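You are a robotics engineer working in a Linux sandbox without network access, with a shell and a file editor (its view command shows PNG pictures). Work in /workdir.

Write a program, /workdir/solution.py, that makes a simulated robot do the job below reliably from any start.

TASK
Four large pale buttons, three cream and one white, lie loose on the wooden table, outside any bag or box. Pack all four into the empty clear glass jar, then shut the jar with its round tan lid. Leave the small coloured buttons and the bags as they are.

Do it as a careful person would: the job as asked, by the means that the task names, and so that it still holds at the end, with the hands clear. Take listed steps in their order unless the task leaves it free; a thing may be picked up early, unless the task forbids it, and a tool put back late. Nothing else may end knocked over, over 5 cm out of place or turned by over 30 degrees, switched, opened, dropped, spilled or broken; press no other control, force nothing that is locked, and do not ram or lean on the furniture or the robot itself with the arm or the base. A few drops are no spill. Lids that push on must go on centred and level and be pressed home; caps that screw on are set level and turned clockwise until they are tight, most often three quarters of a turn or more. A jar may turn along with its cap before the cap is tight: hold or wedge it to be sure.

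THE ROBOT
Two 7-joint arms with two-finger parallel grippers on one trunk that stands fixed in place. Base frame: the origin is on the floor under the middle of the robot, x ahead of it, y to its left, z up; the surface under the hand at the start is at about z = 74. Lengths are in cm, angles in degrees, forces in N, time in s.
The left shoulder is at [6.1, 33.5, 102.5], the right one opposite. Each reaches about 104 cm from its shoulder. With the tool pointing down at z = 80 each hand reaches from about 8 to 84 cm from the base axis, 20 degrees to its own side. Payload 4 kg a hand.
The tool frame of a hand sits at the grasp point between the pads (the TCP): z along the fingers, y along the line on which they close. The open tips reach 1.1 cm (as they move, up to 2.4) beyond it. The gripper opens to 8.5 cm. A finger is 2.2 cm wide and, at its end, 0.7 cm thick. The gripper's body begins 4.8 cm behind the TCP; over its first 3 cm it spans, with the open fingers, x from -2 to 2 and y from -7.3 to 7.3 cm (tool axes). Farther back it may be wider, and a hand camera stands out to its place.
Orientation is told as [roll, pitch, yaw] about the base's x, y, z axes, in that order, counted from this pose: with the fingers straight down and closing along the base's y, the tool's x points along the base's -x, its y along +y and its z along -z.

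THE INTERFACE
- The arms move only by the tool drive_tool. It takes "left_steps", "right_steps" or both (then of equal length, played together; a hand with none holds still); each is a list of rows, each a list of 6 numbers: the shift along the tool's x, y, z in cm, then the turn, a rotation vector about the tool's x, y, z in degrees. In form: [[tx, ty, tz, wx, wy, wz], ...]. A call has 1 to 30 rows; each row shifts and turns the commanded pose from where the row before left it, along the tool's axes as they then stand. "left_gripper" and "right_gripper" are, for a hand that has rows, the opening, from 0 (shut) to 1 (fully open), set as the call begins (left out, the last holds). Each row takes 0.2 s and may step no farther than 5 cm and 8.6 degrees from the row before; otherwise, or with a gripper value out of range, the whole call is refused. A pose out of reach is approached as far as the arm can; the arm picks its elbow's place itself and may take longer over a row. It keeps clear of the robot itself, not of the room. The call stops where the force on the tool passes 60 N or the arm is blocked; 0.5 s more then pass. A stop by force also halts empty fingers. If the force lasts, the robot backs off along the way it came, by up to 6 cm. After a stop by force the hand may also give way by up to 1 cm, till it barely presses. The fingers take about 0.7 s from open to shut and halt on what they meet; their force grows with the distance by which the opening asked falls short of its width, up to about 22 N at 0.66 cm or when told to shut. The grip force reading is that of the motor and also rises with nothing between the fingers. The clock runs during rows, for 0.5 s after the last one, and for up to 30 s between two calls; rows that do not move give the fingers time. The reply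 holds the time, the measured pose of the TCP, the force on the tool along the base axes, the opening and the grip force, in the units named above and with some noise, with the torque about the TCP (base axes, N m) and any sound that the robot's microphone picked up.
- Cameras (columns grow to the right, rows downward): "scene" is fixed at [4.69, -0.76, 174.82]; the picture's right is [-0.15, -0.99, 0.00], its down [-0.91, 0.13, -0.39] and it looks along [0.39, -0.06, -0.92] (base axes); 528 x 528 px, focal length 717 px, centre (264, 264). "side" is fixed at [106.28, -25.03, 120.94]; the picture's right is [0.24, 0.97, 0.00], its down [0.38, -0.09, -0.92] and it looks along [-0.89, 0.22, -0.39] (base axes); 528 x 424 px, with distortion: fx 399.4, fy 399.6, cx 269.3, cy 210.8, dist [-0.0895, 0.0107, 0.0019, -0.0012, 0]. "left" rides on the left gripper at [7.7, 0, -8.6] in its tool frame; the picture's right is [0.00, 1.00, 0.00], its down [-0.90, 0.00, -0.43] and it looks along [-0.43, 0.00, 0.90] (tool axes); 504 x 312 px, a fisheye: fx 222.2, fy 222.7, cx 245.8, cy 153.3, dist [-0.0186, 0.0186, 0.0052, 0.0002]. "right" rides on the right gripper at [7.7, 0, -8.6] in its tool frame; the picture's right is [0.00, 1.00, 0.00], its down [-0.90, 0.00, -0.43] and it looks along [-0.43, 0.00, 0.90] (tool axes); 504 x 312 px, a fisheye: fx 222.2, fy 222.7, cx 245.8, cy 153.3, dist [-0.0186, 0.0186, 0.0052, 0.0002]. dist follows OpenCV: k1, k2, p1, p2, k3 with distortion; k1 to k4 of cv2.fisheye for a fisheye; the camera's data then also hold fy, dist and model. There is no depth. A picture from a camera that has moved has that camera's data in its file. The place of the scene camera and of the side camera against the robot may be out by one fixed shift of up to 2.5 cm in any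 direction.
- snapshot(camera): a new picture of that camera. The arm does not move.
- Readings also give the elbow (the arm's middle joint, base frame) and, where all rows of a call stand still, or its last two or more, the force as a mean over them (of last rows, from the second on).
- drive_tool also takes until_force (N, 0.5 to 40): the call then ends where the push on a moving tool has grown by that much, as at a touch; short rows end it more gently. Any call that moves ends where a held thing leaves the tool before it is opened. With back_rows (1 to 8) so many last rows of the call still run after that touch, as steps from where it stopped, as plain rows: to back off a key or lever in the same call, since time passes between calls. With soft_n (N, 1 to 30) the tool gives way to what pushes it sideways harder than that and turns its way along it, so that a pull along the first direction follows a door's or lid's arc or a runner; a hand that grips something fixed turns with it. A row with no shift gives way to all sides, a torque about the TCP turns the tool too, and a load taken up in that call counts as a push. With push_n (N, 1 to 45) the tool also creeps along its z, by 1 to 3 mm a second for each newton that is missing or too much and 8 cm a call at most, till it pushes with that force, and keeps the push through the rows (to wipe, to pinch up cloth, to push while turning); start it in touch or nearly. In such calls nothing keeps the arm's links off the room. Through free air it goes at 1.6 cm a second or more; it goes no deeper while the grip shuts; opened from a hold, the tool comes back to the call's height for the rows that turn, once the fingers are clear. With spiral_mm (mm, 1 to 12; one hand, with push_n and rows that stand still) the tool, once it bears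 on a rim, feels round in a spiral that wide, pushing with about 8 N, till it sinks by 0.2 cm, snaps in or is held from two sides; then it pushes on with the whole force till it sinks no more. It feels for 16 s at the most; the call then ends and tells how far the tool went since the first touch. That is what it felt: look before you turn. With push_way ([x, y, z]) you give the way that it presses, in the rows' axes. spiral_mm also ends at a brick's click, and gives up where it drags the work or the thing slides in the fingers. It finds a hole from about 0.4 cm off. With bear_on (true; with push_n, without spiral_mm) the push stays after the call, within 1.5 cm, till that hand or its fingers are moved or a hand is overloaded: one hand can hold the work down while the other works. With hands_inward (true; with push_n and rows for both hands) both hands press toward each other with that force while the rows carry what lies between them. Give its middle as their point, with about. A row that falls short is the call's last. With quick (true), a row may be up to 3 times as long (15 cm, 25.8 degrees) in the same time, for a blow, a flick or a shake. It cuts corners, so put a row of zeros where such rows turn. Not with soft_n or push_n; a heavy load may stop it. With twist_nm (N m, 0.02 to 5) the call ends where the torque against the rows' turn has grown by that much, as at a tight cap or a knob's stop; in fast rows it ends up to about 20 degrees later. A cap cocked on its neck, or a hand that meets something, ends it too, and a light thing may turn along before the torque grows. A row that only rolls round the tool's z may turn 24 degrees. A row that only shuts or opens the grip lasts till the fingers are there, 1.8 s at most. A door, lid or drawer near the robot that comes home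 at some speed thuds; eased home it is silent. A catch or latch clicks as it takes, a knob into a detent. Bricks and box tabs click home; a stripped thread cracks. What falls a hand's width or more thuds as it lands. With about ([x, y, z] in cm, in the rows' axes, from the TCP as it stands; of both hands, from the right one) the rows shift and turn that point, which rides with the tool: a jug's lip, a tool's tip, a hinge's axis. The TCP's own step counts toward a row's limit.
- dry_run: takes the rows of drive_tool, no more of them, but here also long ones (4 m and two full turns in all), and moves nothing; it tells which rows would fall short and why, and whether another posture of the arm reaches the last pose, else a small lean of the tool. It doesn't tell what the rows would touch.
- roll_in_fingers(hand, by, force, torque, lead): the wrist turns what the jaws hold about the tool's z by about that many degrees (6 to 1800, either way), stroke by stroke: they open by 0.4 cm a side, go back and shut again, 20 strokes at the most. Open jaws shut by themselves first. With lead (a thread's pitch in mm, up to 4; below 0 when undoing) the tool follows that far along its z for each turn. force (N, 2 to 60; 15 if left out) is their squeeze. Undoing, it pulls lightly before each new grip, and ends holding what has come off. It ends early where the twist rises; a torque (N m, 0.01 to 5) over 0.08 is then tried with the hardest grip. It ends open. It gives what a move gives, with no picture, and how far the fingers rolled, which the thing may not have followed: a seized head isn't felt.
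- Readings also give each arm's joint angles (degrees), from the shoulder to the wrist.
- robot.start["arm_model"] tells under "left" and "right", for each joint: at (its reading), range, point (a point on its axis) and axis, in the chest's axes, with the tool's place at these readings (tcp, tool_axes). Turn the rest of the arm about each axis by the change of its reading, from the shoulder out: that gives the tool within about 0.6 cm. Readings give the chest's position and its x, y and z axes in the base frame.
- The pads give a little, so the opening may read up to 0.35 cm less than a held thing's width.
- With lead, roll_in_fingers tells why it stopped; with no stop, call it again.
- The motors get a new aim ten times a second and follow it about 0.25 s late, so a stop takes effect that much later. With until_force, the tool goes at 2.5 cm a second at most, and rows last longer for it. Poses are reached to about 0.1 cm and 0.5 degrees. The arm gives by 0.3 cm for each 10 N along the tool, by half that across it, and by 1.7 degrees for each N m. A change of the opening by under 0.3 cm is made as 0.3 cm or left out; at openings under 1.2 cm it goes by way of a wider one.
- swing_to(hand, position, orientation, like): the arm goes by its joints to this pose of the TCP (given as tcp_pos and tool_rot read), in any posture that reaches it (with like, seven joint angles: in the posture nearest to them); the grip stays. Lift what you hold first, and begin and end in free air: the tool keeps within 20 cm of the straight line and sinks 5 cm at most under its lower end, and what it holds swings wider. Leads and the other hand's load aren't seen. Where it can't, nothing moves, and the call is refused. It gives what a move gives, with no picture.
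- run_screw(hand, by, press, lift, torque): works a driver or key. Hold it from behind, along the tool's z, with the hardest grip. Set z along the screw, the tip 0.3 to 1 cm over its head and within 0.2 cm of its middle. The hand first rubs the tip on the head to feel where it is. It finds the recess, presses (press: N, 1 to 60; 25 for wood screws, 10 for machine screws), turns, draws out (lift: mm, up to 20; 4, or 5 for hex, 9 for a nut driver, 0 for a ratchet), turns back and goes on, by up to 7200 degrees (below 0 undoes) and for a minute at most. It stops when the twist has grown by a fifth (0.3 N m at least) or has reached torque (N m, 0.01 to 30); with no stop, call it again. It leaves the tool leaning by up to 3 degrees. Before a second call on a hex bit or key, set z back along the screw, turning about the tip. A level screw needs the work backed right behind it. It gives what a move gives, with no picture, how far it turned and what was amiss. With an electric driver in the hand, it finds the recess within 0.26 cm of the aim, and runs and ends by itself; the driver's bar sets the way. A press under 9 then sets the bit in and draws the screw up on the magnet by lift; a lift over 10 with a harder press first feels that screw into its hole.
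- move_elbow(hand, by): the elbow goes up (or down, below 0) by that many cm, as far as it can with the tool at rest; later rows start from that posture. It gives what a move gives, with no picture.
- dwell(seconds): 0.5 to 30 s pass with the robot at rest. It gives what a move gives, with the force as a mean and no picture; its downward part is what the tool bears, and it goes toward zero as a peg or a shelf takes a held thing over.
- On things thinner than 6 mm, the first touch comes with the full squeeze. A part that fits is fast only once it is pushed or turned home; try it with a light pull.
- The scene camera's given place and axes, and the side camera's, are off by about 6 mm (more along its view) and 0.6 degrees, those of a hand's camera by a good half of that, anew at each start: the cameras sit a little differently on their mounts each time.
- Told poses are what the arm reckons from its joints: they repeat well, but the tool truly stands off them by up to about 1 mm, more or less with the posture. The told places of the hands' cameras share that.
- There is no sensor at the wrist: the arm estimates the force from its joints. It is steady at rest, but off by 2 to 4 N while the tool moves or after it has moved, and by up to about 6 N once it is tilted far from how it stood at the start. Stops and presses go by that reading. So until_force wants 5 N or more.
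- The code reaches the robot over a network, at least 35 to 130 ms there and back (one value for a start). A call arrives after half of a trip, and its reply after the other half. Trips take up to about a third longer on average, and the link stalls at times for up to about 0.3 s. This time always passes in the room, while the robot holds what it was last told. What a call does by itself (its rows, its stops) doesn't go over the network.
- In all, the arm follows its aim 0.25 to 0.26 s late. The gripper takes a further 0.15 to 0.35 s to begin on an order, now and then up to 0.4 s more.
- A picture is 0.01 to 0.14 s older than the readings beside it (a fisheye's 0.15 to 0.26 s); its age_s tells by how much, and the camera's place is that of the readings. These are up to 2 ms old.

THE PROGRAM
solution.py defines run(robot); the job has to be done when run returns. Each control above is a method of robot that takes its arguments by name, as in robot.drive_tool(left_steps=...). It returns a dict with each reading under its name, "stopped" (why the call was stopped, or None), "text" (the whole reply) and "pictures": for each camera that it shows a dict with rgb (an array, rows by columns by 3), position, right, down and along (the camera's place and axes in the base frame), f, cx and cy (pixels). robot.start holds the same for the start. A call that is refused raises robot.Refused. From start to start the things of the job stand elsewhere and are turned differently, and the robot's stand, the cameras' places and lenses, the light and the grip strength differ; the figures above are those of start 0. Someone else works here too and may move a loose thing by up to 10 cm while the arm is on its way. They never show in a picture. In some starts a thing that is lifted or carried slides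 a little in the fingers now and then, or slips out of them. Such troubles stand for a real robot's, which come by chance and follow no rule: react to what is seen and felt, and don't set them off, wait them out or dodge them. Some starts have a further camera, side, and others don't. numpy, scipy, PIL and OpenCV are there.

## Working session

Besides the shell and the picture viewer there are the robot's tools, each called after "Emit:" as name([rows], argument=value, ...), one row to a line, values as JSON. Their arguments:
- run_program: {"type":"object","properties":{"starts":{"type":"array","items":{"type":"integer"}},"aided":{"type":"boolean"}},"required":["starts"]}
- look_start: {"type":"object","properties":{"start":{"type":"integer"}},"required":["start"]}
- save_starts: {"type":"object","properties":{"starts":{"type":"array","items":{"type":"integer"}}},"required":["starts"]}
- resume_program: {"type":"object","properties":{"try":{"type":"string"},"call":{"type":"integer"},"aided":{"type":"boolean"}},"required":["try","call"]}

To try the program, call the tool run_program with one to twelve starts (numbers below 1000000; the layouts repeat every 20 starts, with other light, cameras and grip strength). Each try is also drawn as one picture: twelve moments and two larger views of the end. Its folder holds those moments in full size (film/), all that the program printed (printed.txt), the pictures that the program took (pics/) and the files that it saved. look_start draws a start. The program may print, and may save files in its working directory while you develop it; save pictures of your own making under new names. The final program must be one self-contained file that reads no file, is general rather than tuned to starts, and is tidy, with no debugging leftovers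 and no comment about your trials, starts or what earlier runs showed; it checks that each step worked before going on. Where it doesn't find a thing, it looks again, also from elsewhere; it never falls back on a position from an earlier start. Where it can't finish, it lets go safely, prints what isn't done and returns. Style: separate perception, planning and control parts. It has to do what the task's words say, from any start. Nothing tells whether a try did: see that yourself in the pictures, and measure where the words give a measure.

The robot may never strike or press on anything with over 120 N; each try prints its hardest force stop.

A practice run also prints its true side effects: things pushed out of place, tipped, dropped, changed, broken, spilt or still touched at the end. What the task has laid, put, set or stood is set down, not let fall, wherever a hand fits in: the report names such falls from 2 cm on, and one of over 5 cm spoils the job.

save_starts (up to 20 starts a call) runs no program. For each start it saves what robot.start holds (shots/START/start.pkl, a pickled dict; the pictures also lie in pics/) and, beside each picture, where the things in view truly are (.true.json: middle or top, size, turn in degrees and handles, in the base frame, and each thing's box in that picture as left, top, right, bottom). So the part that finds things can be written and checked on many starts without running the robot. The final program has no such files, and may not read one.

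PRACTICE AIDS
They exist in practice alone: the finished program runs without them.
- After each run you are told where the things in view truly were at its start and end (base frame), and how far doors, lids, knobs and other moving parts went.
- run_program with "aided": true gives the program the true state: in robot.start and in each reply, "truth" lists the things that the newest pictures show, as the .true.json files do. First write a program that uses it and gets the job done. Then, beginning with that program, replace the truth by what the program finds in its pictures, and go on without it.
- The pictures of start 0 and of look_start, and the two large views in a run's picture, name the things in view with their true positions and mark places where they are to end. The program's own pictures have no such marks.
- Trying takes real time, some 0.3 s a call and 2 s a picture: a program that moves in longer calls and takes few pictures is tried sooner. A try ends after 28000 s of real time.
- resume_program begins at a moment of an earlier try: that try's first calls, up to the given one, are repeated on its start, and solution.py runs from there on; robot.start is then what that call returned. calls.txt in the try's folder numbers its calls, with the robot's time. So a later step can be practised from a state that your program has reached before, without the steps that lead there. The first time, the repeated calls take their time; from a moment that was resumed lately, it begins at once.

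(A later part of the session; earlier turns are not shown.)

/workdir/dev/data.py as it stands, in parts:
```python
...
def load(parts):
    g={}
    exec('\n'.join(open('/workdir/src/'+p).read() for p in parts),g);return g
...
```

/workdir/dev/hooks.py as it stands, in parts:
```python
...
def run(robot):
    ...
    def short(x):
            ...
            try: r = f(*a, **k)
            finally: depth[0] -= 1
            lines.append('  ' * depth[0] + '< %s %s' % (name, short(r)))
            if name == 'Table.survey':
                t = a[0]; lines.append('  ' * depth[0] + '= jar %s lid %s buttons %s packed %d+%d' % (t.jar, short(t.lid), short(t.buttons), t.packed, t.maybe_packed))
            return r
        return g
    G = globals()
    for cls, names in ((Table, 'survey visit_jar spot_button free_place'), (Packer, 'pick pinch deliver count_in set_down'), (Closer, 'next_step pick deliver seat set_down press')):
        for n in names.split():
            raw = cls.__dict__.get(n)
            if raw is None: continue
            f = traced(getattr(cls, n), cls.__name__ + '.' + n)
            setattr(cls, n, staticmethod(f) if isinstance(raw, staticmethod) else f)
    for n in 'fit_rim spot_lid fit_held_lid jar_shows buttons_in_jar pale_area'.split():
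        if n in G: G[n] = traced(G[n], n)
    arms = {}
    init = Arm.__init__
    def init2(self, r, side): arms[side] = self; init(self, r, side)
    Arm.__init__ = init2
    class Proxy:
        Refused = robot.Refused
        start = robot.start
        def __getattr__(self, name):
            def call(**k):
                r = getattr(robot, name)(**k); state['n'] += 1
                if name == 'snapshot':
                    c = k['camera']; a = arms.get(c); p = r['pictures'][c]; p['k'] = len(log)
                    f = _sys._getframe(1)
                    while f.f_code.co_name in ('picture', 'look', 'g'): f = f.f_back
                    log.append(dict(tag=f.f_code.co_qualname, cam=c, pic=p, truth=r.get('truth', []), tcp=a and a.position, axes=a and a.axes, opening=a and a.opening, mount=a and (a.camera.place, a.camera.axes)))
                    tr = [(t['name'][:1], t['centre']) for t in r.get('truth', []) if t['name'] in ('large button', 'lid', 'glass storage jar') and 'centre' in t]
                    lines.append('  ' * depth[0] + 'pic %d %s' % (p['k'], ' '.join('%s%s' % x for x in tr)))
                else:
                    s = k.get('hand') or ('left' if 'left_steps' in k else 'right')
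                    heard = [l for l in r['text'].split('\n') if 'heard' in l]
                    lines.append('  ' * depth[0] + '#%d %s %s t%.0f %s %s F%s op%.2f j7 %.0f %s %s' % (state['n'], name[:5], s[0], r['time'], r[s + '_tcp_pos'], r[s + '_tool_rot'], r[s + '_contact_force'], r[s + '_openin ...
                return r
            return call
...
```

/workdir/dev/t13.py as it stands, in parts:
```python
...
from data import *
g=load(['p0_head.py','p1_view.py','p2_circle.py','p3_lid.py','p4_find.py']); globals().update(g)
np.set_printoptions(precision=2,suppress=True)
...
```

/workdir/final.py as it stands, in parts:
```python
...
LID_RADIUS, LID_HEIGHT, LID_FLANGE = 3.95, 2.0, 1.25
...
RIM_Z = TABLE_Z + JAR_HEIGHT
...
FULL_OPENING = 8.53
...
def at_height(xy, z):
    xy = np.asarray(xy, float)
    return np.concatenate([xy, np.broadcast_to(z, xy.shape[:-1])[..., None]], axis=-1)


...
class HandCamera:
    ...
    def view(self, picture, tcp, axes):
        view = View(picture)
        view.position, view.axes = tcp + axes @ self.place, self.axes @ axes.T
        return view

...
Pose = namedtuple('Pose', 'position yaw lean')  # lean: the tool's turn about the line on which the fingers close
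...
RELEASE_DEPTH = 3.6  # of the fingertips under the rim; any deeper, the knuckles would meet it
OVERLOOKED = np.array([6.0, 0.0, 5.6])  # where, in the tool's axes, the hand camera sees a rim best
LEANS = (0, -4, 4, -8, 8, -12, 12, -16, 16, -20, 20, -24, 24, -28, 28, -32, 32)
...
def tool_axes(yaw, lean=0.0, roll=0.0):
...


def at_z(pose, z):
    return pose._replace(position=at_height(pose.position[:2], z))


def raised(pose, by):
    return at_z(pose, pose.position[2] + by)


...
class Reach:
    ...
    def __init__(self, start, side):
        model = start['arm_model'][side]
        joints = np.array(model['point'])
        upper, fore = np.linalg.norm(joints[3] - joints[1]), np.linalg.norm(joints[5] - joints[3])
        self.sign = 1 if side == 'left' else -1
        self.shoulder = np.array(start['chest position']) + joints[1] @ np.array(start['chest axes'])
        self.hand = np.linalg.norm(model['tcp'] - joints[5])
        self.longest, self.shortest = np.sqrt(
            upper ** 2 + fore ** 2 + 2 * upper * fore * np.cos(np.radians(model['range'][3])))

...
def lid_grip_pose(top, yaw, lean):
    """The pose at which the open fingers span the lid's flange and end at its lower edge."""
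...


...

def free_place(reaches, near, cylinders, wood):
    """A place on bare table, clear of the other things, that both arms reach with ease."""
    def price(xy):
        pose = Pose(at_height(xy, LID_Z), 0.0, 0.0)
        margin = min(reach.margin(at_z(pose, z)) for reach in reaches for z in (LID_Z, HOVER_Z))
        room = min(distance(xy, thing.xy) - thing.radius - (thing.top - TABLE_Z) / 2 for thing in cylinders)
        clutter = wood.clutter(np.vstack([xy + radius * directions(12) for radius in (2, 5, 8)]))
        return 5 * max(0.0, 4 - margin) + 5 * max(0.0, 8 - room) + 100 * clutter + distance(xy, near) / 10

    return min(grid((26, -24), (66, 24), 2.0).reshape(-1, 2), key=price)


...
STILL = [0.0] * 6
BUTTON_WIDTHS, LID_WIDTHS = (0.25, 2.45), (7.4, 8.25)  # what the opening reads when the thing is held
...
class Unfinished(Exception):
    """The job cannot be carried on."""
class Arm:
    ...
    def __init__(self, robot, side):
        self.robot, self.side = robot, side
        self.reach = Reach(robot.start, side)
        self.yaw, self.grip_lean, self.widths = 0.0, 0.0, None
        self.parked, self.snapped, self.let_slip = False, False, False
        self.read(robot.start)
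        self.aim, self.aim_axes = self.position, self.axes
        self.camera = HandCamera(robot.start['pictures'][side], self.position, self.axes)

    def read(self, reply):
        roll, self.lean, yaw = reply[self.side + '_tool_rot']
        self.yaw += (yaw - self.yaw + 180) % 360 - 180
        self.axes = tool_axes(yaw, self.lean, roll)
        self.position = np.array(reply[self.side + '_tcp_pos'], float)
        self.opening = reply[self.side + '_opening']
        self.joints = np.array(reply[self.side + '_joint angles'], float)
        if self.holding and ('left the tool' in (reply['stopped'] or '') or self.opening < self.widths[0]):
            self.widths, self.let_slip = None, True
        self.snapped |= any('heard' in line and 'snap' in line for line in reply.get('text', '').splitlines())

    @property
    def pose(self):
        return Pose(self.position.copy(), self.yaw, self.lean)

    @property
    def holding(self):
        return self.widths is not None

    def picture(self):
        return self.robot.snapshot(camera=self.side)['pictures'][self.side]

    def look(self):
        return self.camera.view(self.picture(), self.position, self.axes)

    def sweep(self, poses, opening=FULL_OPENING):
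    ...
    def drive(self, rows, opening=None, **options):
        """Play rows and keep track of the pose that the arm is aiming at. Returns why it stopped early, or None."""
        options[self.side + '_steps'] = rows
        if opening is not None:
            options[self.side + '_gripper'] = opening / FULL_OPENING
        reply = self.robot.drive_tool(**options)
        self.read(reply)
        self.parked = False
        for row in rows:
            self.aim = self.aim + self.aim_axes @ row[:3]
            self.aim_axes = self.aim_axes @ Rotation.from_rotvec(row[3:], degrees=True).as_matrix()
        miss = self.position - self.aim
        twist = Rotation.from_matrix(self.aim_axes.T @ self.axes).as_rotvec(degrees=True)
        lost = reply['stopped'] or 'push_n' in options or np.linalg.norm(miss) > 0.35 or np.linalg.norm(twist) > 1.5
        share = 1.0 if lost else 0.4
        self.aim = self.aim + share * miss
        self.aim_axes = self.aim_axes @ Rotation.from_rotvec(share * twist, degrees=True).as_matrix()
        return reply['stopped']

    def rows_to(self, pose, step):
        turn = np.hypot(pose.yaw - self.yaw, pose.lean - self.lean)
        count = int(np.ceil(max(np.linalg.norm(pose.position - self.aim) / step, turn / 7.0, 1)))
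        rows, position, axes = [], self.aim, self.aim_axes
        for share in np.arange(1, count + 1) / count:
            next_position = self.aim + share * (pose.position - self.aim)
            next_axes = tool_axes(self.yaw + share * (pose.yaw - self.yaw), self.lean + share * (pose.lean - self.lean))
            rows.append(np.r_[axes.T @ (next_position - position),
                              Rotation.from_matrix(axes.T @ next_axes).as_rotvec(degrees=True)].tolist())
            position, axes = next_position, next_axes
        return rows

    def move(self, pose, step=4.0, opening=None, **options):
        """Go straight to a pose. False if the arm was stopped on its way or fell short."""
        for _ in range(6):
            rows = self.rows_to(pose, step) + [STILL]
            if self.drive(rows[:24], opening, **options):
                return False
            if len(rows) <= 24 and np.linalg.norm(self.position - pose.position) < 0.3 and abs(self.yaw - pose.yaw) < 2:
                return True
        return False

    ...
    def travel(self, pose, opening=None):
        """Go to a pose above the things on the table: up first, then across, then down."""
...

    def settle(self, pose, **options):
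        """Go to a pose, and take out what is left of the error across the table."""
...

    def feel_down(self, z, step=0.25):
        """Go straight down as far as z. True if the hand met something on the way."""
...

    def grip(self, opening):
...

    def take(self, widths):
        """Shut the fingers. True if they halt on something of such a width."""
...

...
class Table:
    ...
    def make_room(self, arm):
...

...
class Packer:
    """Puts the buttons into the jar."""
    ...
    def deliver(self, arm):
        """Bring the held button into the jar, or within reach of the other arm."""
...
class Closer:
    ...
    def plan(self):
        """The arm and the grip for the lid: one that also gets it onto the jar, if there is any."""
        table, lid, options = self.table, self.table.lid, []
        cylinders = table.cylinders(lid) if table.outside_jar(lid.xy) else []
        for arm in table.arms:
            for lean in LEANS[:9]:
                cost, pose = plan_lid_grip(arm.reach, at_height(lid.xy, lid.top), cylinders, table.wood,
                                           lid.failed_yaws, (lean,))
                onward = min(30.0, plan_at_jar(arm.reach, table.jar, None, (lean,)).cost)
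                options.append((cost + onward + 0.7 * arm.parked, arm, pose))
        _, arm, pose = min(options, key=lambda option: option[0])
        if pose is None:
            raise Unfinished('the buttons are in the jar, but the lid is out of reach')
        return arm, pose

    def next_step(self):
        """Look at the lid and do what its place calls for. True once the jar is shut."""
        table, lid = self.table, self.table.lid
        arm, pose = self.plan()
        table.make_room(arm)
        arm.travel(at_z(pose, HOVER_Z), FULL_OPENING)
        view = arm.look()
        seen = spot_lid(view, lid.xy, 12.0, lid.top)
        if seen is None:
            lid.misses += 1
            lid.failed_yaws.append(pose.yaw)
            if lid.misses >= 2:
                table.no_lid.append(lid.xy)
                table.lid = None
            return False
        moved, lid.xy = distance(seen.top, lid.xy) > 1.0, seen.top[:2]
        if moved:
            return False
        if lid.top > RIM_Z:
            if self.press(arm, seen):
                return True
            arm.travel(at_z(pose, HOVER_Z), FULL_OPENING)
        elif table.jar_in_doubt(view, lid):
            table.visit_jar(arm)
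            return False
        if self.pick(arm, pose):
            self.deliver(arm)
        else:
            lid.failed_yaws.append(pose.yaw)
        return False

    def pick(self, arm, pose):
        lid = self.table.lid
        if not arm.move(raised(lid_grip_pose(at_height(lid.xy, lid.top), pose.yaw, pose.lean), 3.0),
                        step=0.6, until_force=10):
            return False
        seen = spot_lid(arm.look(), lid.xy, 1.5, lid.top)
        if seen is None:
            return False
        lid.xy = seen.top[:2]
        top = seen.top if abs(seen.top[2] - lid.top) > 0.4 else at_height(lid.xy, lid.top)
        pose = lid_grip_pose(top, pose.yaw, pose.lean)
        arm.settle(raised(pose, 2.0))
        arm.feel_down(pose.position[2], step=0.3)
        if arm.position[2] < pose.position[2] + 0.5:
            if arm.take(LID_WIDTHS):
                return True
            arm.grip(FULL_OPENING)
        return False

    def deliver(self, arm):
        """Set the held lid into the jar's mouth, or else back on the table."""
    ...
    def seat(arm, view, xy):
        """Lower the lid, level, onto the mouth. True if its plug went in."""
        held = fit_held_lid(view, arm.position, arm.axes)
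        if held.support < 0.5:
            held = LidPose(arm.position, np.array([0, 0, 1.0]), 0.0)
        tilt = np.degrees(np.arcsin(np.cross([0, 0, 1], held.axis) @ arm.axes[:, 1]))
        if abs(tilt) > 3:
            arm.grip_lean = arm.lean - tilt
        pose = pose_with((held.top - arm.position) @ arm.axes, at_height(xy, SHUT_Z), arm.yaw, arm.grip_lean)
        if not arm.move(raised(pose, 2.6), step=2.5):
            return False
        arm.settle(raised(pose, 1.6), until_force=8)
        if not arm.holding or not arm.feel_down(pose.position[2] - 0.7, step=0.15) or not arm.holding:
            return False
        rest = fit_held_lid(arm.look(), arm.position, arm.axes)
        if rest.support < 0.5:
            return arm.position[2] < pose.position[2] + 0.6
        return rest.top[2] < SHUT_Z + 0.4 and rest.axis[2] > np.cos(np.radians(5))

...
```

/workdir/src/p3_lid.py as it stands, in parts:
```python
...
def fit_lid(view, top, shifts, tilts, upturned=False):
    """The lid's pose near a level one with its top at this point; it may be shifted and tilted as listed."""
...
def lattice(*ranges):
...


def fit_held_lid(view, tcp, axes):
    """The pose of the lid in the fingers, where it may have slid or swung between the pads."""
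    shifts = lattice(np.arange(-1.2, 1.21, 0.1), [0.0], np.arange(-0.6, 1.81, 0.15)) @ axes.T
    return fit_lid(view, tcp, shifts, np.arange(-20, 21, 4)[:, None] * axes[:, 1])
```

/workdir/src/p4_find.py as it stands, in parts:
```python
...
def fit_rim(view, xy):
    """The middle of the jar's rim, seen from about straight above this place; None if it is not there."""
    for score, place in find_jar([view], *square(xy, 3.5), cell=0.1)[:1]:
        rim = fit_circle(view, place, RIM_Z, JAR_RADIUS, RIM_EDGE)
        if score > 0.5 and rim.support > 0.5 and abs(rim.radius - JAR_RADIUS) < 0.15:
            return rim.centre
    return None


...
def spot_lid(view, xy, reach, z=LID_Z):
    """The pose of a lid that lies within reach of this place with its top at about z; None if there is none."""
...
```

```bash
cd /workdir; cat > dev/ed.py <<'E'
def sub(f,a,b):
    s=open('/workdir/src/'+f).read(); assert s.count(a)==1,(f,a,s.count(a)); open('/workdir/src/'+f,'w').write(s.replace(a,b))
E
python - <<'E'
import sys; sys.path.insert(0,'dev')
from ed import sub
sub('p4_find.py',"if score > 0.5 and rim.support","if score > 0.4 and rim.support")
sub('p3_lid.py','''    return fit_lid(view, tcp, shifts, np.arange(-20, 21, 4)[:, None] * axes[:, 1])
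''','''    return fit_lid(view, tcp, shifts, np.arange(-20, 21, 4)[:, None] * axes[:, 1])


def fit_offered_lid(view, gap):
    """The pose of a lid held out this far before a hand, in axes in which the fingers point down from the origin."""
    shifts = lattice(np.arange(-0.6, 0.61, 0.15), np.arange(-1.2, 1.21, 0.15), np.arange(-0.6, 1.21, 0.3))
    return fit_lid(view, np.array([0, 0, -gap]), shifts, np.arange(-15, 16, 5)[:, None] * np.array([1.0, 0, 0]))
''')
sub('p5_plan.py','''def free_place(''','''def handover_place(jar):
    """Where the hands meet to pass the lid: between the arms, and not over the jar."""
    return np.array([54.0 if jar[0] < 46 else 38.0, -8.0, RIM_Z + 11.0])


def facing_inward(sign, yaw):
    """The axes of a tool that is tipped from pointing down, with this yaw, to pointing at the other arm."""
    return Rotation.from_euler('x', -90 * sign, degrees=True).as_matrix() @ tool_axes(yaw)


def free_place(''')
sub('p6_arm.py','''        roll, self.lean, yaw = reply[self.side + '_tool_rot']
        self.yaw += (yaw - self.yaw + 180) % 360 - 180
        self.axes = tool_axes(yaw, self.lean, roll)
''','''        roll, lean, yaw = reply[self.side + '_tool_rot']
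        self.axes = tool_axes(yaw, lean, roll)
        if self.upright:
            self.yaw, self.lean = self.yaw + (yaw - self.yaw + 180) % 360 - 180, lean
''')
sub('p6_arm.py',"self.yaw, self.grip_lean, self.widths = 0.0, 0.0, None","self.yaw, self.lean, self.grip_lean, self.widths = 0.0, 0.0, 0.0, None")
sub('p6_arm.py','''    @property
    def holding(self):
''','''    @property
    def upright(self):
        return self.axes[2, 2] < -0.7

    @property
    def holding(self):
''')
sub('p6_arm.py','''    def rows_to(self, pose, step):
        turn = np.hypot(pose.yaw - self.yaw, pose.lean - self.lean)
        count = int(np.ceil(max(np.linalg.norm(pose.position - self.aim) / step, turn / 7.0, 1)))
        rows, position, axes = [], self.aim, self.aim_axes
        for share in np.arange(1, count + 1) / count:
            next_position = self.aim + share * (pose.position - self.aim)
            next_axes = tool_axes(self.yaw + share * (pose.yaw - self.yaw), self.lean + share * (pose.lean - self.lean))
            rows.append(np.r_[axes.T @ (next_position - position),
                              Rotation.from_matrix(axes.T @ next_axes).as_rotvec(degrees=True)].tolist())
            position, axes = next_position, next_axes
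        return rows

    def move(self, pose, step=4.0, opening=None, **options):
        """Go straight to a pose. False if the arm was stopped on its way or fell short."""
        for _ in range(6):
            rows = self.rows_to(pose, step) + [STILL]
''','''    def rows_to(self, goal, step, angle, axes_at):
        """Rows along a straight line, while the tool turns by this angle; axes_at(share) tells how."""
        count = int(np.ceil(max(np.linalg.norm(goal - self.aim) / step, angle / 7.0, 1)))
        axes = [self.aim_axes] + [axes_at(share) for share in np.arange(1, count + 1) / count]
        return [np.r_[(goal - self.aim) @ before / count, turn_between(before, after)].tolist()
                for before, after in zip(axes, axes[1:])] + [STILL]

    def glide(self, position, axes, step=2.0, **options):
        """Go straight to any place and attitude of the tool. False if the arm was stopped or fell short."""
        for _ in range(3):
            turn = turn_between(self.aim_axes, axes)
            rows = self.rows_to(position, step, np.linalg.norm(turn), lambda share: turned(self.aim_axes, share * turn))
            if self.drive(rows[:24], **options):
                return False
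            if np.linalg.norm(self.position - position) < 0.3 and np.linalg.norm(turn_between(self.axes, axes)) < 2:
                return True
        return False

    def move(self, pose, step=4.0, opening=None, **options):
        """Go straight to a pose, turning through every yaw between. False if the arm was stopped or fell short."""
        for _ in range(6):
            yaw, lean = pose.yaw - self.yaw, pose.lean - self.lean
            rows = self.rows_to(pose.position, step, np.hypot(yaw, lean),
                                lambda share: tool_axes(self.yaw + share * yaw, self.lean + share * lean))
''')
sub('p6_arm.py','''            self.aim_axes = self.aim_axes @ Rotation.from_rotvec(row[3:], degrees=True).as_matrix()
        miss = self.position - self.aim
        twist = Rotation.from_matrix(self.aim_axes.T @ self.axes).as_rotvec(degrees=True)
''','''            self.aim_axes = turned(self.aim_axes, row[3:])
        miss, twist = self.position - self.aim, turn_between(self.aim_axes, self.axes)
''')
sub('p6_arm.py','''        self.aim = self.aim + share * miss
        self.aim_axes = self.aim_axes @ Rotation.from_rotvec(share * twist, degrees=True).as_matrix()
''','''        self.aim, self.aim_axes = self.aim + share * miss, turned(self.aim_axes, share * twist)
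''')
sub('p5_plan.py','''def at_z(pose, z):''','''def turn_between(axes, other):
    """The rotation vector, in the first axes, that turns them into the others."""
    return Rotation.from_matrix(axes.T @ other).as_rotvec(degrees=True)


def turned(axes, turn):
    return axes @ Rotation.from_rotvec(turn, degrees=True).as_matrix()


def at_z(pose, z):''')
sub('p7_job.py','''        if self.pick(arm, pose):
            self.deliver(arm)
        else:
            lid.failed_yaws.append(pose.yaw)
        return False

    def pick(self, arm, pose):
        lid = self.table.lid
        if not arm.move(raised(lid_grip_pose(at_height(lid.xy, lid.top), pose.yaw, pose.lean), 3.0),
                        step=0.6, until_force=10):
            return False
        seen = spot_lid(arm.look(), lid.xy, 1.5, lid.top)
        if seen is None:
            return False
        lid.xy = seen.top[:2]
        top = seen.top if abs(seen.top[2] - lid.top) > 0.4 else at_height(lid.xy, lid.top)
        pose = lid_grip_pose(top, pose.yaw, pose.lean)
        arm.settle(raised(pose, 2.0))
        arm.feel_down(pose.position[2], step=0.3)
        if arm.position[2] < pose.position[2] + 0.5:
            if arm.take(LID_WIDTHS):
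                return True
            arm.grip(FULL_OPENING)
        return False
''','''        taken = self.pick(arm, pose)
        if taken is None:
            lid.failed_yaws.append(pose.yaw)
        else:
            self.deliver(self.turn_over(arm) if taken.upturned else arm)
        return False

    def pick(self, arm, pose):
        """Take the lid by its flange. Returns how it lay, or None if it was missed."""
        lid = self.table.lid
        if not arm.move(raised(lid_grip_pose(at_height(lid.xy, lid.top), pose.yaw, pose.lean), 3.0),
                        step=0.6, until_force=10):
            return None
        seen = spot_lid(arm.look(), lid.xy, 1.5, lid.top)
        if seen is None:
            return None
        lid.xy = seen.top[:2]
        top = seen.top if abs(seen.top[2] - lid.top) > 0.4 else at_height(lid.xy, lid.top)
        pose = raised(lid_grip_pose(top, pose.yaw, pose.lean), -UPTURNED_DEPTH * seen.upturned)
        arm.settle(raised(pose, 2.4))
        arm.feel_down(pose.position[2], step=0.3)
        if arm.position[2] < pose.position[2] + 0.5:
            if arm.take(LID_WIDTHS):
                return seen
            arm.grip(FULL_OPENING)
        return None

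    def turn_over(self, giver):
        """Pass an upturned lid to the other hand, which takes it from its top. Returns the arm that had it last."""
        taker = next(arm for arm in self.table.arms if arm is not giver)
        place, lean = handover_place(self.table.jar), giver.grip_lean
        offering, taking = facing_inward(giver.reach.sign, 0.0), facing_inward(taker.reach.sign, 90.0 * taker.reach.sign)
        way = taking[:, 2]
        waiting = Pose(place - 12.0 * way, 90.0 * taker.reach.sign, 0.0)
        offered = Pose(place + (LID_HEIGHT - UPTURNED_DEPTH) * way, 0.0, lean)
        passed = (giver.travel(offered) and giver.glide(offered.position, turned(offering, [0, lean, 0]))
                  and giver.holding and taker.travel(waiting, FULL_OPENING) and taker.glide(waiting.position, taking)
                  and self.take_over(taker, place, taking))
        if passed:
            giver.grip(FULL_OPENING)
        for arm, pose in ((giver, offered._replace(position=place + 12.0 * way)), (taker, waiting)):
            if not arm.upright:
                arm.glide(pose.position, arm.axes, step=1.0)
                arm.glide(pose.position, tool_axes(pose.yaw, pose.lean))
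        holder = taker if passed else giver
        self.table.make_room(holder)
        return holder

    @staticmethod
    def take_over(arm, place, axes):
        """Close the fingers on the flange of the lid that the other hand holds out with its top at this place."""
        if not arm.glide(place - 3.0 * axes[:, 2], axes, step=0.6, until_force=10):
            return False
        lid = fit_offered_lid(arm.camera.view(arm.picture(), np.zeros(3), tool_axes(0.0)), 3.0)
        if lid.support < 0.5:
            return False
        top, axis = arm.position + arm.axes @ tool_axes(0.0).T @ lid.top, tool_axes(0.0).T @ lid.axis
        axes = turned(arm.axes, np.degrees(np.cross(axis, [0, 0, 1])))
        if not (arm.glide(top - 2.0 * axes[:, 2], axes, step=0.4)
                and arm.glide(top - 0.05 * axes[:, 2], axes, step=0.3, until_force=6)):
            return False
        if not arm.take(LID_WIDTHS):
            arm.grip(FULL_OPENING)
        arm.grip_lean = 0
        return arm.holding
''')
sub('p5_plan.py',"OVERLOOKED = ","UPTURNED_DEPTH = 0.55  # how much deeper the fingers go to reach the flange of an upturned lid\nOVERLOOKED = ")
sub('p7_job.py',"np.array([0, 0, 1.0]), 0.0)","np.array([0, 0, 1.0]), 0.0, False)")
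sub('p7_job.py','''        _, arm, pose = min(options, key=lambda option: option[0])
        if pose is None:
            raise Unfinished('the buttons are in the jar, but the lid is out of reach')
        return arm, pose
''','''        return min(options, key=lambda option: option[0])[1:]
''')
sub('p7_job.py','''        arm, pose = self.plan()
        table.make_room(arm)
''','''        arm, pose = self.plan()
        if pose is None or lid.misses >= 2:
            table.no_lid.append(lid.xy)
            table.lid = None
            return False
        table.make_room(arm)
''')
sub('p7_job.py','''            if lid.misses >= 2:
                table.no_lid.append(lid.xy)
                table.lid = None
            return False
        moved''','''            return False
        moved''')
E
sed -i "s/'next_step pick deliver seat set_down press'/'next_step pick deliver seat set_down press turn_over take_over'/; s/fit_rim spot_lid fit_held_lid/fit_rim spot_lid fit_offered_lid fit_held_lid/" dev/hooks.py
cat > dev/lidonly.py <<'E'

# ---- development only: skip the buttons
def _skip(self): self.table.packed = 4; self.table.buttons = []
Packer.run = _skip
E
cat > build.sh <<'E'
#!/bin/bash
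cd /workdir; cat src/p[0-9]_*.py > final.py
if [ "$1" = dev ]; then shift; cat final.py "$@" dev/hooks.py > solution.py; else cp final.py solution.py; fi
python -c "import ast;ast.parse(open('solution.py').read())" && python -m pyflakes final.py 2>/dev/null; wc -l final.py
E
./build.sh dev dev/lidonly.py; python -c "
from scipy.spatial.transform import Rotation as R;import numpy as np
T=lambda y,l:R.from_euler('xyz',[0,l,y],degrees=True).as_matrix()*[-1,1,-1]
print(R.from_matrix(T(30,0).T@T(30,10)).as_rotvec(degrees=True))"
```

```text
1243 final.py
[ 3.22673175e-16  1.00000000e+01 -3.78438401e-15]
```

Emit:
resume_program(try="010_start1", call=113, aided=true)

```text
start 1: the program ran to its end; ended at 184 s after 0 calls; force stops 0; side effects: none; picture: runs/011_start1/film.png
truly, at the start (base frame, cm): large button middle [57.7, -10.5, 74.2], turned -87.0 degrees; glass storage jar middle [42.6, -0.9, 80.6], turned -60.0 degrees; large button middle [23.0, -1.7, 74.2], turned -138.0 degrees; large button middle [33.8, -12.7, 74.2], turned 148.0 degrees; large button middle [35.7, 14.3, 74.2], turned -19.0 degrees; bag of safety pins middle [60.6, 10.6, 74.7], turned 90.0 degrees; bag of white labels middle [62.9, 11.3, 75.1], turned 90.0 degrees; bag of olive buttons middle [68.2, 17.2, 74.7], turned 90.0 degrees; bag of black cord ends middle [66.5, 2.1, 74.7], turned 90.0 degrees; bag of brass rings middle [69.3, 8.7, 74.8], turned 90.0 degrees; bag of slate buttons middle [69.2, 13.8, 75.0], turned 90.0 degrees; lid middle [40.0, -23.0, 75.0], turned 90.0 degrees; bag of trouser hooks middle [70.4, 5.6, 75.0], turned 90.0 degrees; bag of black buttons middle [69.5, -2.7, 74.4], turned 90.0 degrees; bag of steel rings middle [74.3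, 10.5, 74.9], turned 90.0 degrees; zip bag middle [72.0, -3.3, 74.7]
truly, at the end (base frame, cm): 
 File "solution.py", line 1309, in run
    try: _run(Proxy())
         ~~~~^^^^^^^^^
  File "solution.py", line 1227, in run
    arms = [Arm(robot, side) for side in ('left', 'right')]
            ~~~^^^^^^^^^^^^^
  File "solution.py", line 1288, in init2
    def init2(self, r, side): arms[side] = self; init(self, r, side)
                                                 ~~~~^^^^^^^^^^^^^^^
  File "solution.py", line 649, in __init__
    self.camera = HandCamera(robot.start['pictures'][side], self.position, self.axes)
                             ~~~~~~~~~~~~~~~~~~~~~~~^^^^^^
KeyError: 'left'
```

```bash
cd /workdir; python - <<'E'
import pickle
s=pickle.load(open('/workdir/shots/1/start.pkl','rb'))
h=open('dev/hooks.py').read()
h=h.replace('''    class Proxy:
        Refused = robot.Refused
        start = robot.start
''','''    first = dict(robot.start)
    if len(first.get('pictures', {})) < 3:
        first['pictures'] = {c: robot.snapshot(camera=c)['pictures'][c] for c in ('left', 'right')}
        first.setdefault('arm_model', %r); first.setdefault('chest position', %r); first.setdefault('chest axes', %r)
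    class Proxy:
        Refused = robot.Refused
        start = first
''' % (s['arm_model'], s['chest position'], s['chest axes']))
open('dev/hooks.py','w').write(h)
E
./build.sh dev dev/lidonly.py
```

```text
1243 final.py
```

Emit:
resume_program(try="010_start1", call=113, aided=true)

```text
start 1: the program ran to its end; ended at 309 s after 69 calls; force stops 0; side effects: none; picture: runs/012_start1/film.png
truly, at the start (base frame, cm): large button middle [57.7, -10.5, 74.2], turned -87.0 degrees; glass storage jar middle [42.6, -0.9, 80.6], turned -60.0 degrees; large button middle [23.0, -1.7, 74.2], turned -138.0 degrees; large button middle [33.8, -12.7, 74.2], turned 148.0 degrees; large button middle [35.7, 14.3, 74.2], turned -19.0 degrees; bag of safety pins middle [60.6, 10.6, 74.7], turned 90.0 degrees; bag of white labels middle [62.9, 11.3, 75.1], turned 90.0 degrees; bag of olive buttons middle [68.2, 17.2, 74.7], turned 90.0 degrees; bag of black cord ends middle [66.5, 2.1, 74.7], turned 90.0 degrees; bag of brass rings middle [69.3, 8.7, 74.8], turned 90.0 degrees; bag of slate buttons middle [69.2, 13.8, 75.0], turned 90.0 degrees; lid middle [40.0, -23.0, 75.0], turned 90.0 degrees; bag of trouser hooks middle [70.4, 5.6, 75.0], turned 90.0 degrees; bag of black buttons middle [69.5, -2.7, 74.4], turned 90.0 degrees; bag of steel rings middle [74.3, 10.5, 74.9], turned 90.0 degrees; zip bag middle [72.0, -3.3, 74.7]
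truly, at the end (base frame, cm): large button middle [42.0, -3.4, 74.9], turned -75.0 degrees; glass storage jar middle [42.6, -0.9, 80.6], turned -60.0 degrees; large button middle [42.2, 0.5, 74.9], turned -156.0 degrees; large button middle [42.5, -0.9, 74.6], turned 138.0 degrees; large button middle [42.6, -2.2, 74.9], turned -13.0 degrees; sack of offcuts middle [66.0, 52.8, 85.4], turned 90.0 degrees; large button middle [30.9, 71.3, 75.3], turned 136.0 degrees; large button middle [31.4, 73.9, 75.3], turned 134.0 degrees; large button middle [29.3, 74.9, 75.3], turned 133.0 degrees; large button middle [27.1, 73.5, 75.3], turned 153.0 degrees; sorting tray middle [29.0, 74.5, 75.2], turned 90.0 degrees
The buttons are in the jar and its lid has snapped shut.
```

```bash
cd /workdir; awk '/Closer.next_step/{f=1} f' runs/012_start1/trace.txt | grep -v "^ *pic\|> spot\|> fit" | cut -c1-170 | head -90
```

```text
> Closer.next_step 
  #20 drive r t217 [48.26, -13.74, 92.66] [0.2, -0.1, -25.7] F[-0.7, 0.8, -0.9] op8.52 j7 105  
  < spot_lid ([ 48.28 -13.68  75.95], [ 0. -0.  1.], 1.00, True)
  > jar_shows view7 [42.49 -0.89]
  < jar_shows True
  > Closer.pick  right Pose[ 48.25 -13.75  76.05 -25.7    0.  ]
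    #22 drive r t224 [48.25, -13.8, 79.06] [0.1, -0.1, -25.6] F[-0.4, -0.6, -1.0] op8.52 j7 96  
    < spot_lid ([ 48.43 -13.69  75.89], [ 0. -0.  1.], 0.99, True)
    #24 drive r t225 [48.4, -13.73, 77.98] [0.1, -0.1, -25.6] F[0.9, -0.2, -1.1] op8.52 j7 96  
    #25 drive r t226 [48.41, -13.74, 78.0] [0.1, -0.1, -25.6] F[0.8, -0.2, -1.2] op8.52 j7 96  
    #26 drive r t227 [48.48, -13.68, 77.99] [0.1, -0.1, -25.6] F[-0.1, -0.3, -1.3] op8.52 j7 96  
    #27 drive r t230 [48.49, -13.65, 75.52] [0.1, -0.1, -25.6] F[-0.4, 0.2, -2.0] op8.52 j7 94  
    #28 drive r t232 [48.53, -13.64, 75.6] [-0.2, 0.1, -25.7] F[1.1, -0.7, -1.4] op8.00 j7 95  
  < Closer.pick ([ 48.43 -13.69  75.89], [ 0. -0.  1.], 0.99, True)
  > Closer.turn_over  right
    #29 drive r t234 [48.47, -13.65, 92.72] [-0.2, 0.1, -25.7] F[0.8, -0.5, -2.0] op8.00 j7 105  
    #30 drive r t235 [53.96, -9.41, 98.1] [0.1, 0.1, -0.1] F[0.1, -0.7, -1.7] op8.00 j7 130  
    #31 drive r t239 [53.98, -9.44, 98.09] [89.9, 0.1, -0.2] F[1.3, -2.9, -2.7] op8.00 j7 164  
    #32 drive l t242 [54.09, 4.0, 107.98] [0.3, -0.1, 90.2] F[0.3, -0.4, 0.6] op8.52 j7 51  
    #33 drive l t244 [54.07, 4.04, 98.11] [0.2, -0.1, 90.2] F[-0.5, -0.1, 0.1] op8.52 j7 49  
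    #34 drive l t247 [54.1, 4.06, 98.1] [-160.5, 89.9, -70.3] F[-0.5, -1.9, 1.3] op8.52 j7 116  
    > Closer.take_over left [54.  -8.  98.1] [[-0. -1.  0.]
 [-0.  0. -1.]
 [ 1. -0. -0.]]
      #35 drive l t252 [54.1, -4.96, 98.11] [-145.5, 90.0, -55.4] F[0.3, -0.6, 1.3] op8.52 j7 117  
      < fit_offered_lid ([-0.12  0.24 -2.95], [-0.  0.  1.], 0.82, False)
      #37 drive l t253 [53.85, -5.92, 98.23] [-149.9, 90.0, -59.8] F[0.3, -1.2, 1.1] op8.52 j7 117  
      #38 drive l t256 [53.86, -7.83, 98.27] [-148.1, 90.0, -58.0] F[-0.3, -0.9, 1.6] op8.52 j7 117  
      #39 drive l t257 [53.88, -7.79, 98.26] [-151.1, 90.0, -61.0] F[0.0, -1.0, 1.7] op8.00 j7 117  
    < Closer.take_over True
    #40 drive r t259 [53.98, -9.45, 98.09] [89.9, 0.1, -0.2] F[1.5, -1.8, -2.6] op8.52 j7 164  
    #41 drive r t262 [53.96, -20.0, 98.13] [89.9, 0.1, -0.2] F[0.8, -2.0, -2.1] op8.52 j7 166  
    #42 drive r t265 [54.0, -19.95, 98.11] [-0.2, 0.1, 0.0] F[0.4, -0.7, -3.0] op8.52 j7 130  
    #43 drive l t268 [54.0, 4.03, 98.05] [-134.7, 90.0, -44.6] F[-0.6, -1.1, 2.2] op8.00 j7 116  
    #44 drive l t272 [53.95, 4.08, 98.17] [-0.3, 0.1, 90.2] F[-1.2, 0.7, 0.1] op8.00 j7 48  
    #45 drive r t273 [53.94, -19.92, 102.02] [-0.1, 0.1, 0.0] F[-0.4, -0.6, -3.2] op8.52 j7 132  
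    #46 drive r t276 [44.03, -50.1, 107.96] [0.2, -0.1, -44.7] F[-0.7, -0.4, -1.9] op8.52 j7 128  
  < Closer.turn_over left
  > Closer.deliver  left
    > Table.visit_jar  left (0)
      #47 drive l t277 [42.84, 5.12, 98.17] [0.2, 0.0, 86.5] F[0.5, 0.4, 0.5] op8.00 j7 45  
      #48 drive l t279 [42.79, 5.15, 92.69] [0.2, 0.0, 86.5] F[-0.6, 1.0, 0.3] op8.00 j7 43  
      < fit_rim [42.56 -0.96]
    < Table.visit_jar view10
    > Closer.seat left view10 [42.56 -0.96]
 [-1.    0.06  0.  ]
 [-0.    0.   -1. 
      < fit_held_lid ([42.81  5.25 92.5 ], [ 0.01 -0.    1.  ], 0.82, False)
      #50 drive l t280 [42.53, -1.1, 91.1] [-0.2, -0.1, 86.5] F[-1.4, -0.3, -0.3] op8.00 j7 37  
      #51 drive l t282 [42.51, -1.01, 90.14] [-0.2, -0.1, 86.5] F[-0.9, -1.2, -0.3] op8.00 j7 36  
      #52 drive l t283 [42.57, -1.1, 90.12] [-0.2, -0.1, 86.5] F[0.0, -0.7, -1.1] op8.00 j7 36  
      #53 drive l t284 [42.53, -1.02, 90.12] [-0.2, -0.1, 86.5] F[0.4, -0.3, -0.9] op8.00 j7 36  
      #54 drive l t287 [42.61, -1.08, 88.5] [-0.2, -0.1, 86.5] F[-0.3, 0.9, 0.5] op8.00 j7 36 the force on the tool changed by as much 
 [-1.    0.06  0.  ]
 [-0.   -0.   -1. 
      < fit_held_lid ([42.64 -0.99 88.31], [ 0.   -0.01  1.  ], 0.88, False)
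    < Closer.seat True
    #56 drive l t289 [42.61, -1.08, 88.51] [-0.2, -0.1, 86.5] F[-0.3, 0.5, -0.1] op8.52 j7 36  
  < Closer.deliver None
< Closer.next_step False
> Closer.next_step 
  #57 drive l t290 [42.54, -1.05, 92.71] [0.2, 0.2, 86.5] F[-0.3, -1.0, 0.0] op8.52 j7 38  
  #58 drive l t294 [42.52, -0.89, 92.68] [-0.3, 0.1, 6.6] F[-1.3, 0.0, 0.2] op8.52 j7 106  
  < spot_lid ([42.62 -0.9  88.25], [ 0. -0.  1.], 0.89, False)
  > Closer.press  left ([42.62 -0.9  88.25], [ 0. -0.  1.], 0.89, False)
    #60 drive l t296 [42.53, -0.89, 92.69] [-0.3, 0.1, 6.7] F[-1.2, 0.0, 0.2] op0.00 j7 106  
    #61 drive l t297 [42.65, -0.9, 92.38] [0.2, 0.3, 6.7] F[-0.5, -0.1, 0.8] op0.00 j7 106  
    #62 drive l t300 [42.63, -0.9, 90.84] [0.2, 0.3, 6.7] F[-0.6, -0.5, 1.4] op0.00 j7 106 the force on the tool changed by as much 
    #63 drive l t302 [42.61, -0.94, 90.75] [0.1, 0.1, 6.7] F[-2.2, 2.0, 15.0] op0.00 j7 106  ['heard: snap']
    #64 drive l t303 [42.64, -0.93, 91.89] [0.1, 0.1, 6.7] F[-0.5, -0.5, 0.5] op0.00 j7 106  
    #65 drive l t304 [42.64, -0.9, 92.74] [0.1, 0.1, 6.7] F[-0.1, -0.2, 0.6] op0.00 j7 106  
  < Closer.press True
< Closer.next_step True
#66 drive l t305 [42.58, -0.84, 102.0] [0.1, 0.1, 6.7] F[-0.7, -0.2, 0.7] op0.00 j7 110  
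#67 drive l t309 [44.1, 50.09, 107.87] [-0.1, 0.0, 44.9] F[-0.5, 0.6, -0.4] op8.48 j7 149  
```

View /workdir/runs/012_start1/film.png

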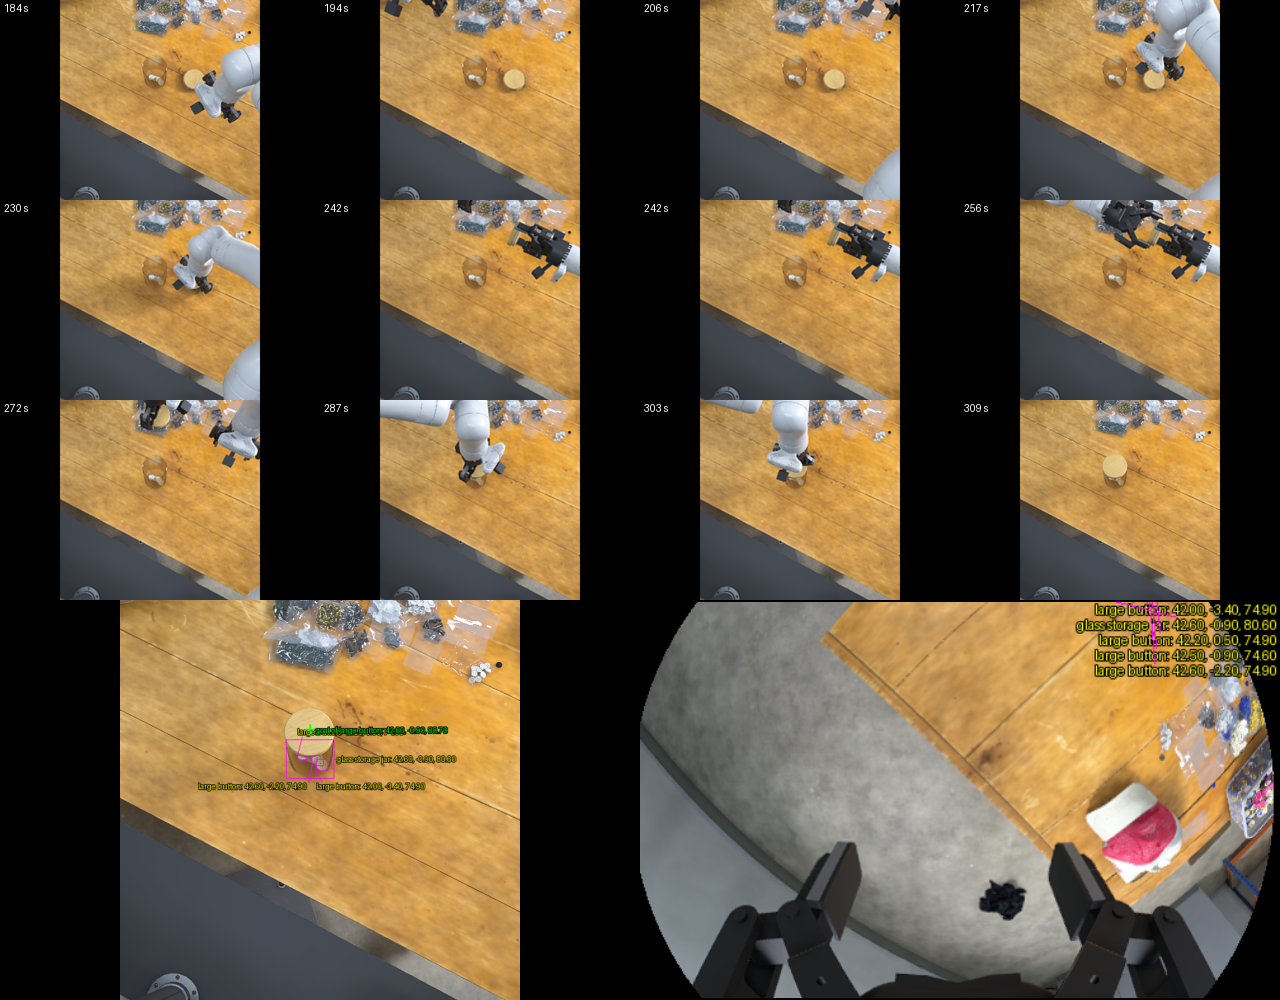

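```bash
cd /workdir; python - <<'E'
import sys; sys.path.insert(0,'dev')
from ed import sub
sub('p7_job.py','''        offering, taking = facing_inward(giver.reach.sign, 0.0), facing_inward(taker.reach.sign, 90.0 * taker.reach.sign)
        way = taking[:, 2]
        waiting = Pose(place - 12.0 * way, 90.0 * taker.reach.sign, 0.0)
        offered = Pose(place + (LID_HEIGHT - UPTURNED_DEPTH) * way, 0.0, lean)
''','''        way = np.array([0.0, giver.reach.sign, 0.0])
        offered = Pose(place + (LID_HEIGHT - UPTURNED_DEPTH) * way, 30.0 * giver.reach.sign, lean)
        waiting = Pose(place - 12.0 * way, 120.0 * taker.reach.sign, 0.0)
        offering, taking = facing_inward(giver.reach.sign, offered.yaw), facing_inward(taker.reach.sign, waiting.yaw)
''')
E
./build.sh dev
```

```text
1243 final.py
```

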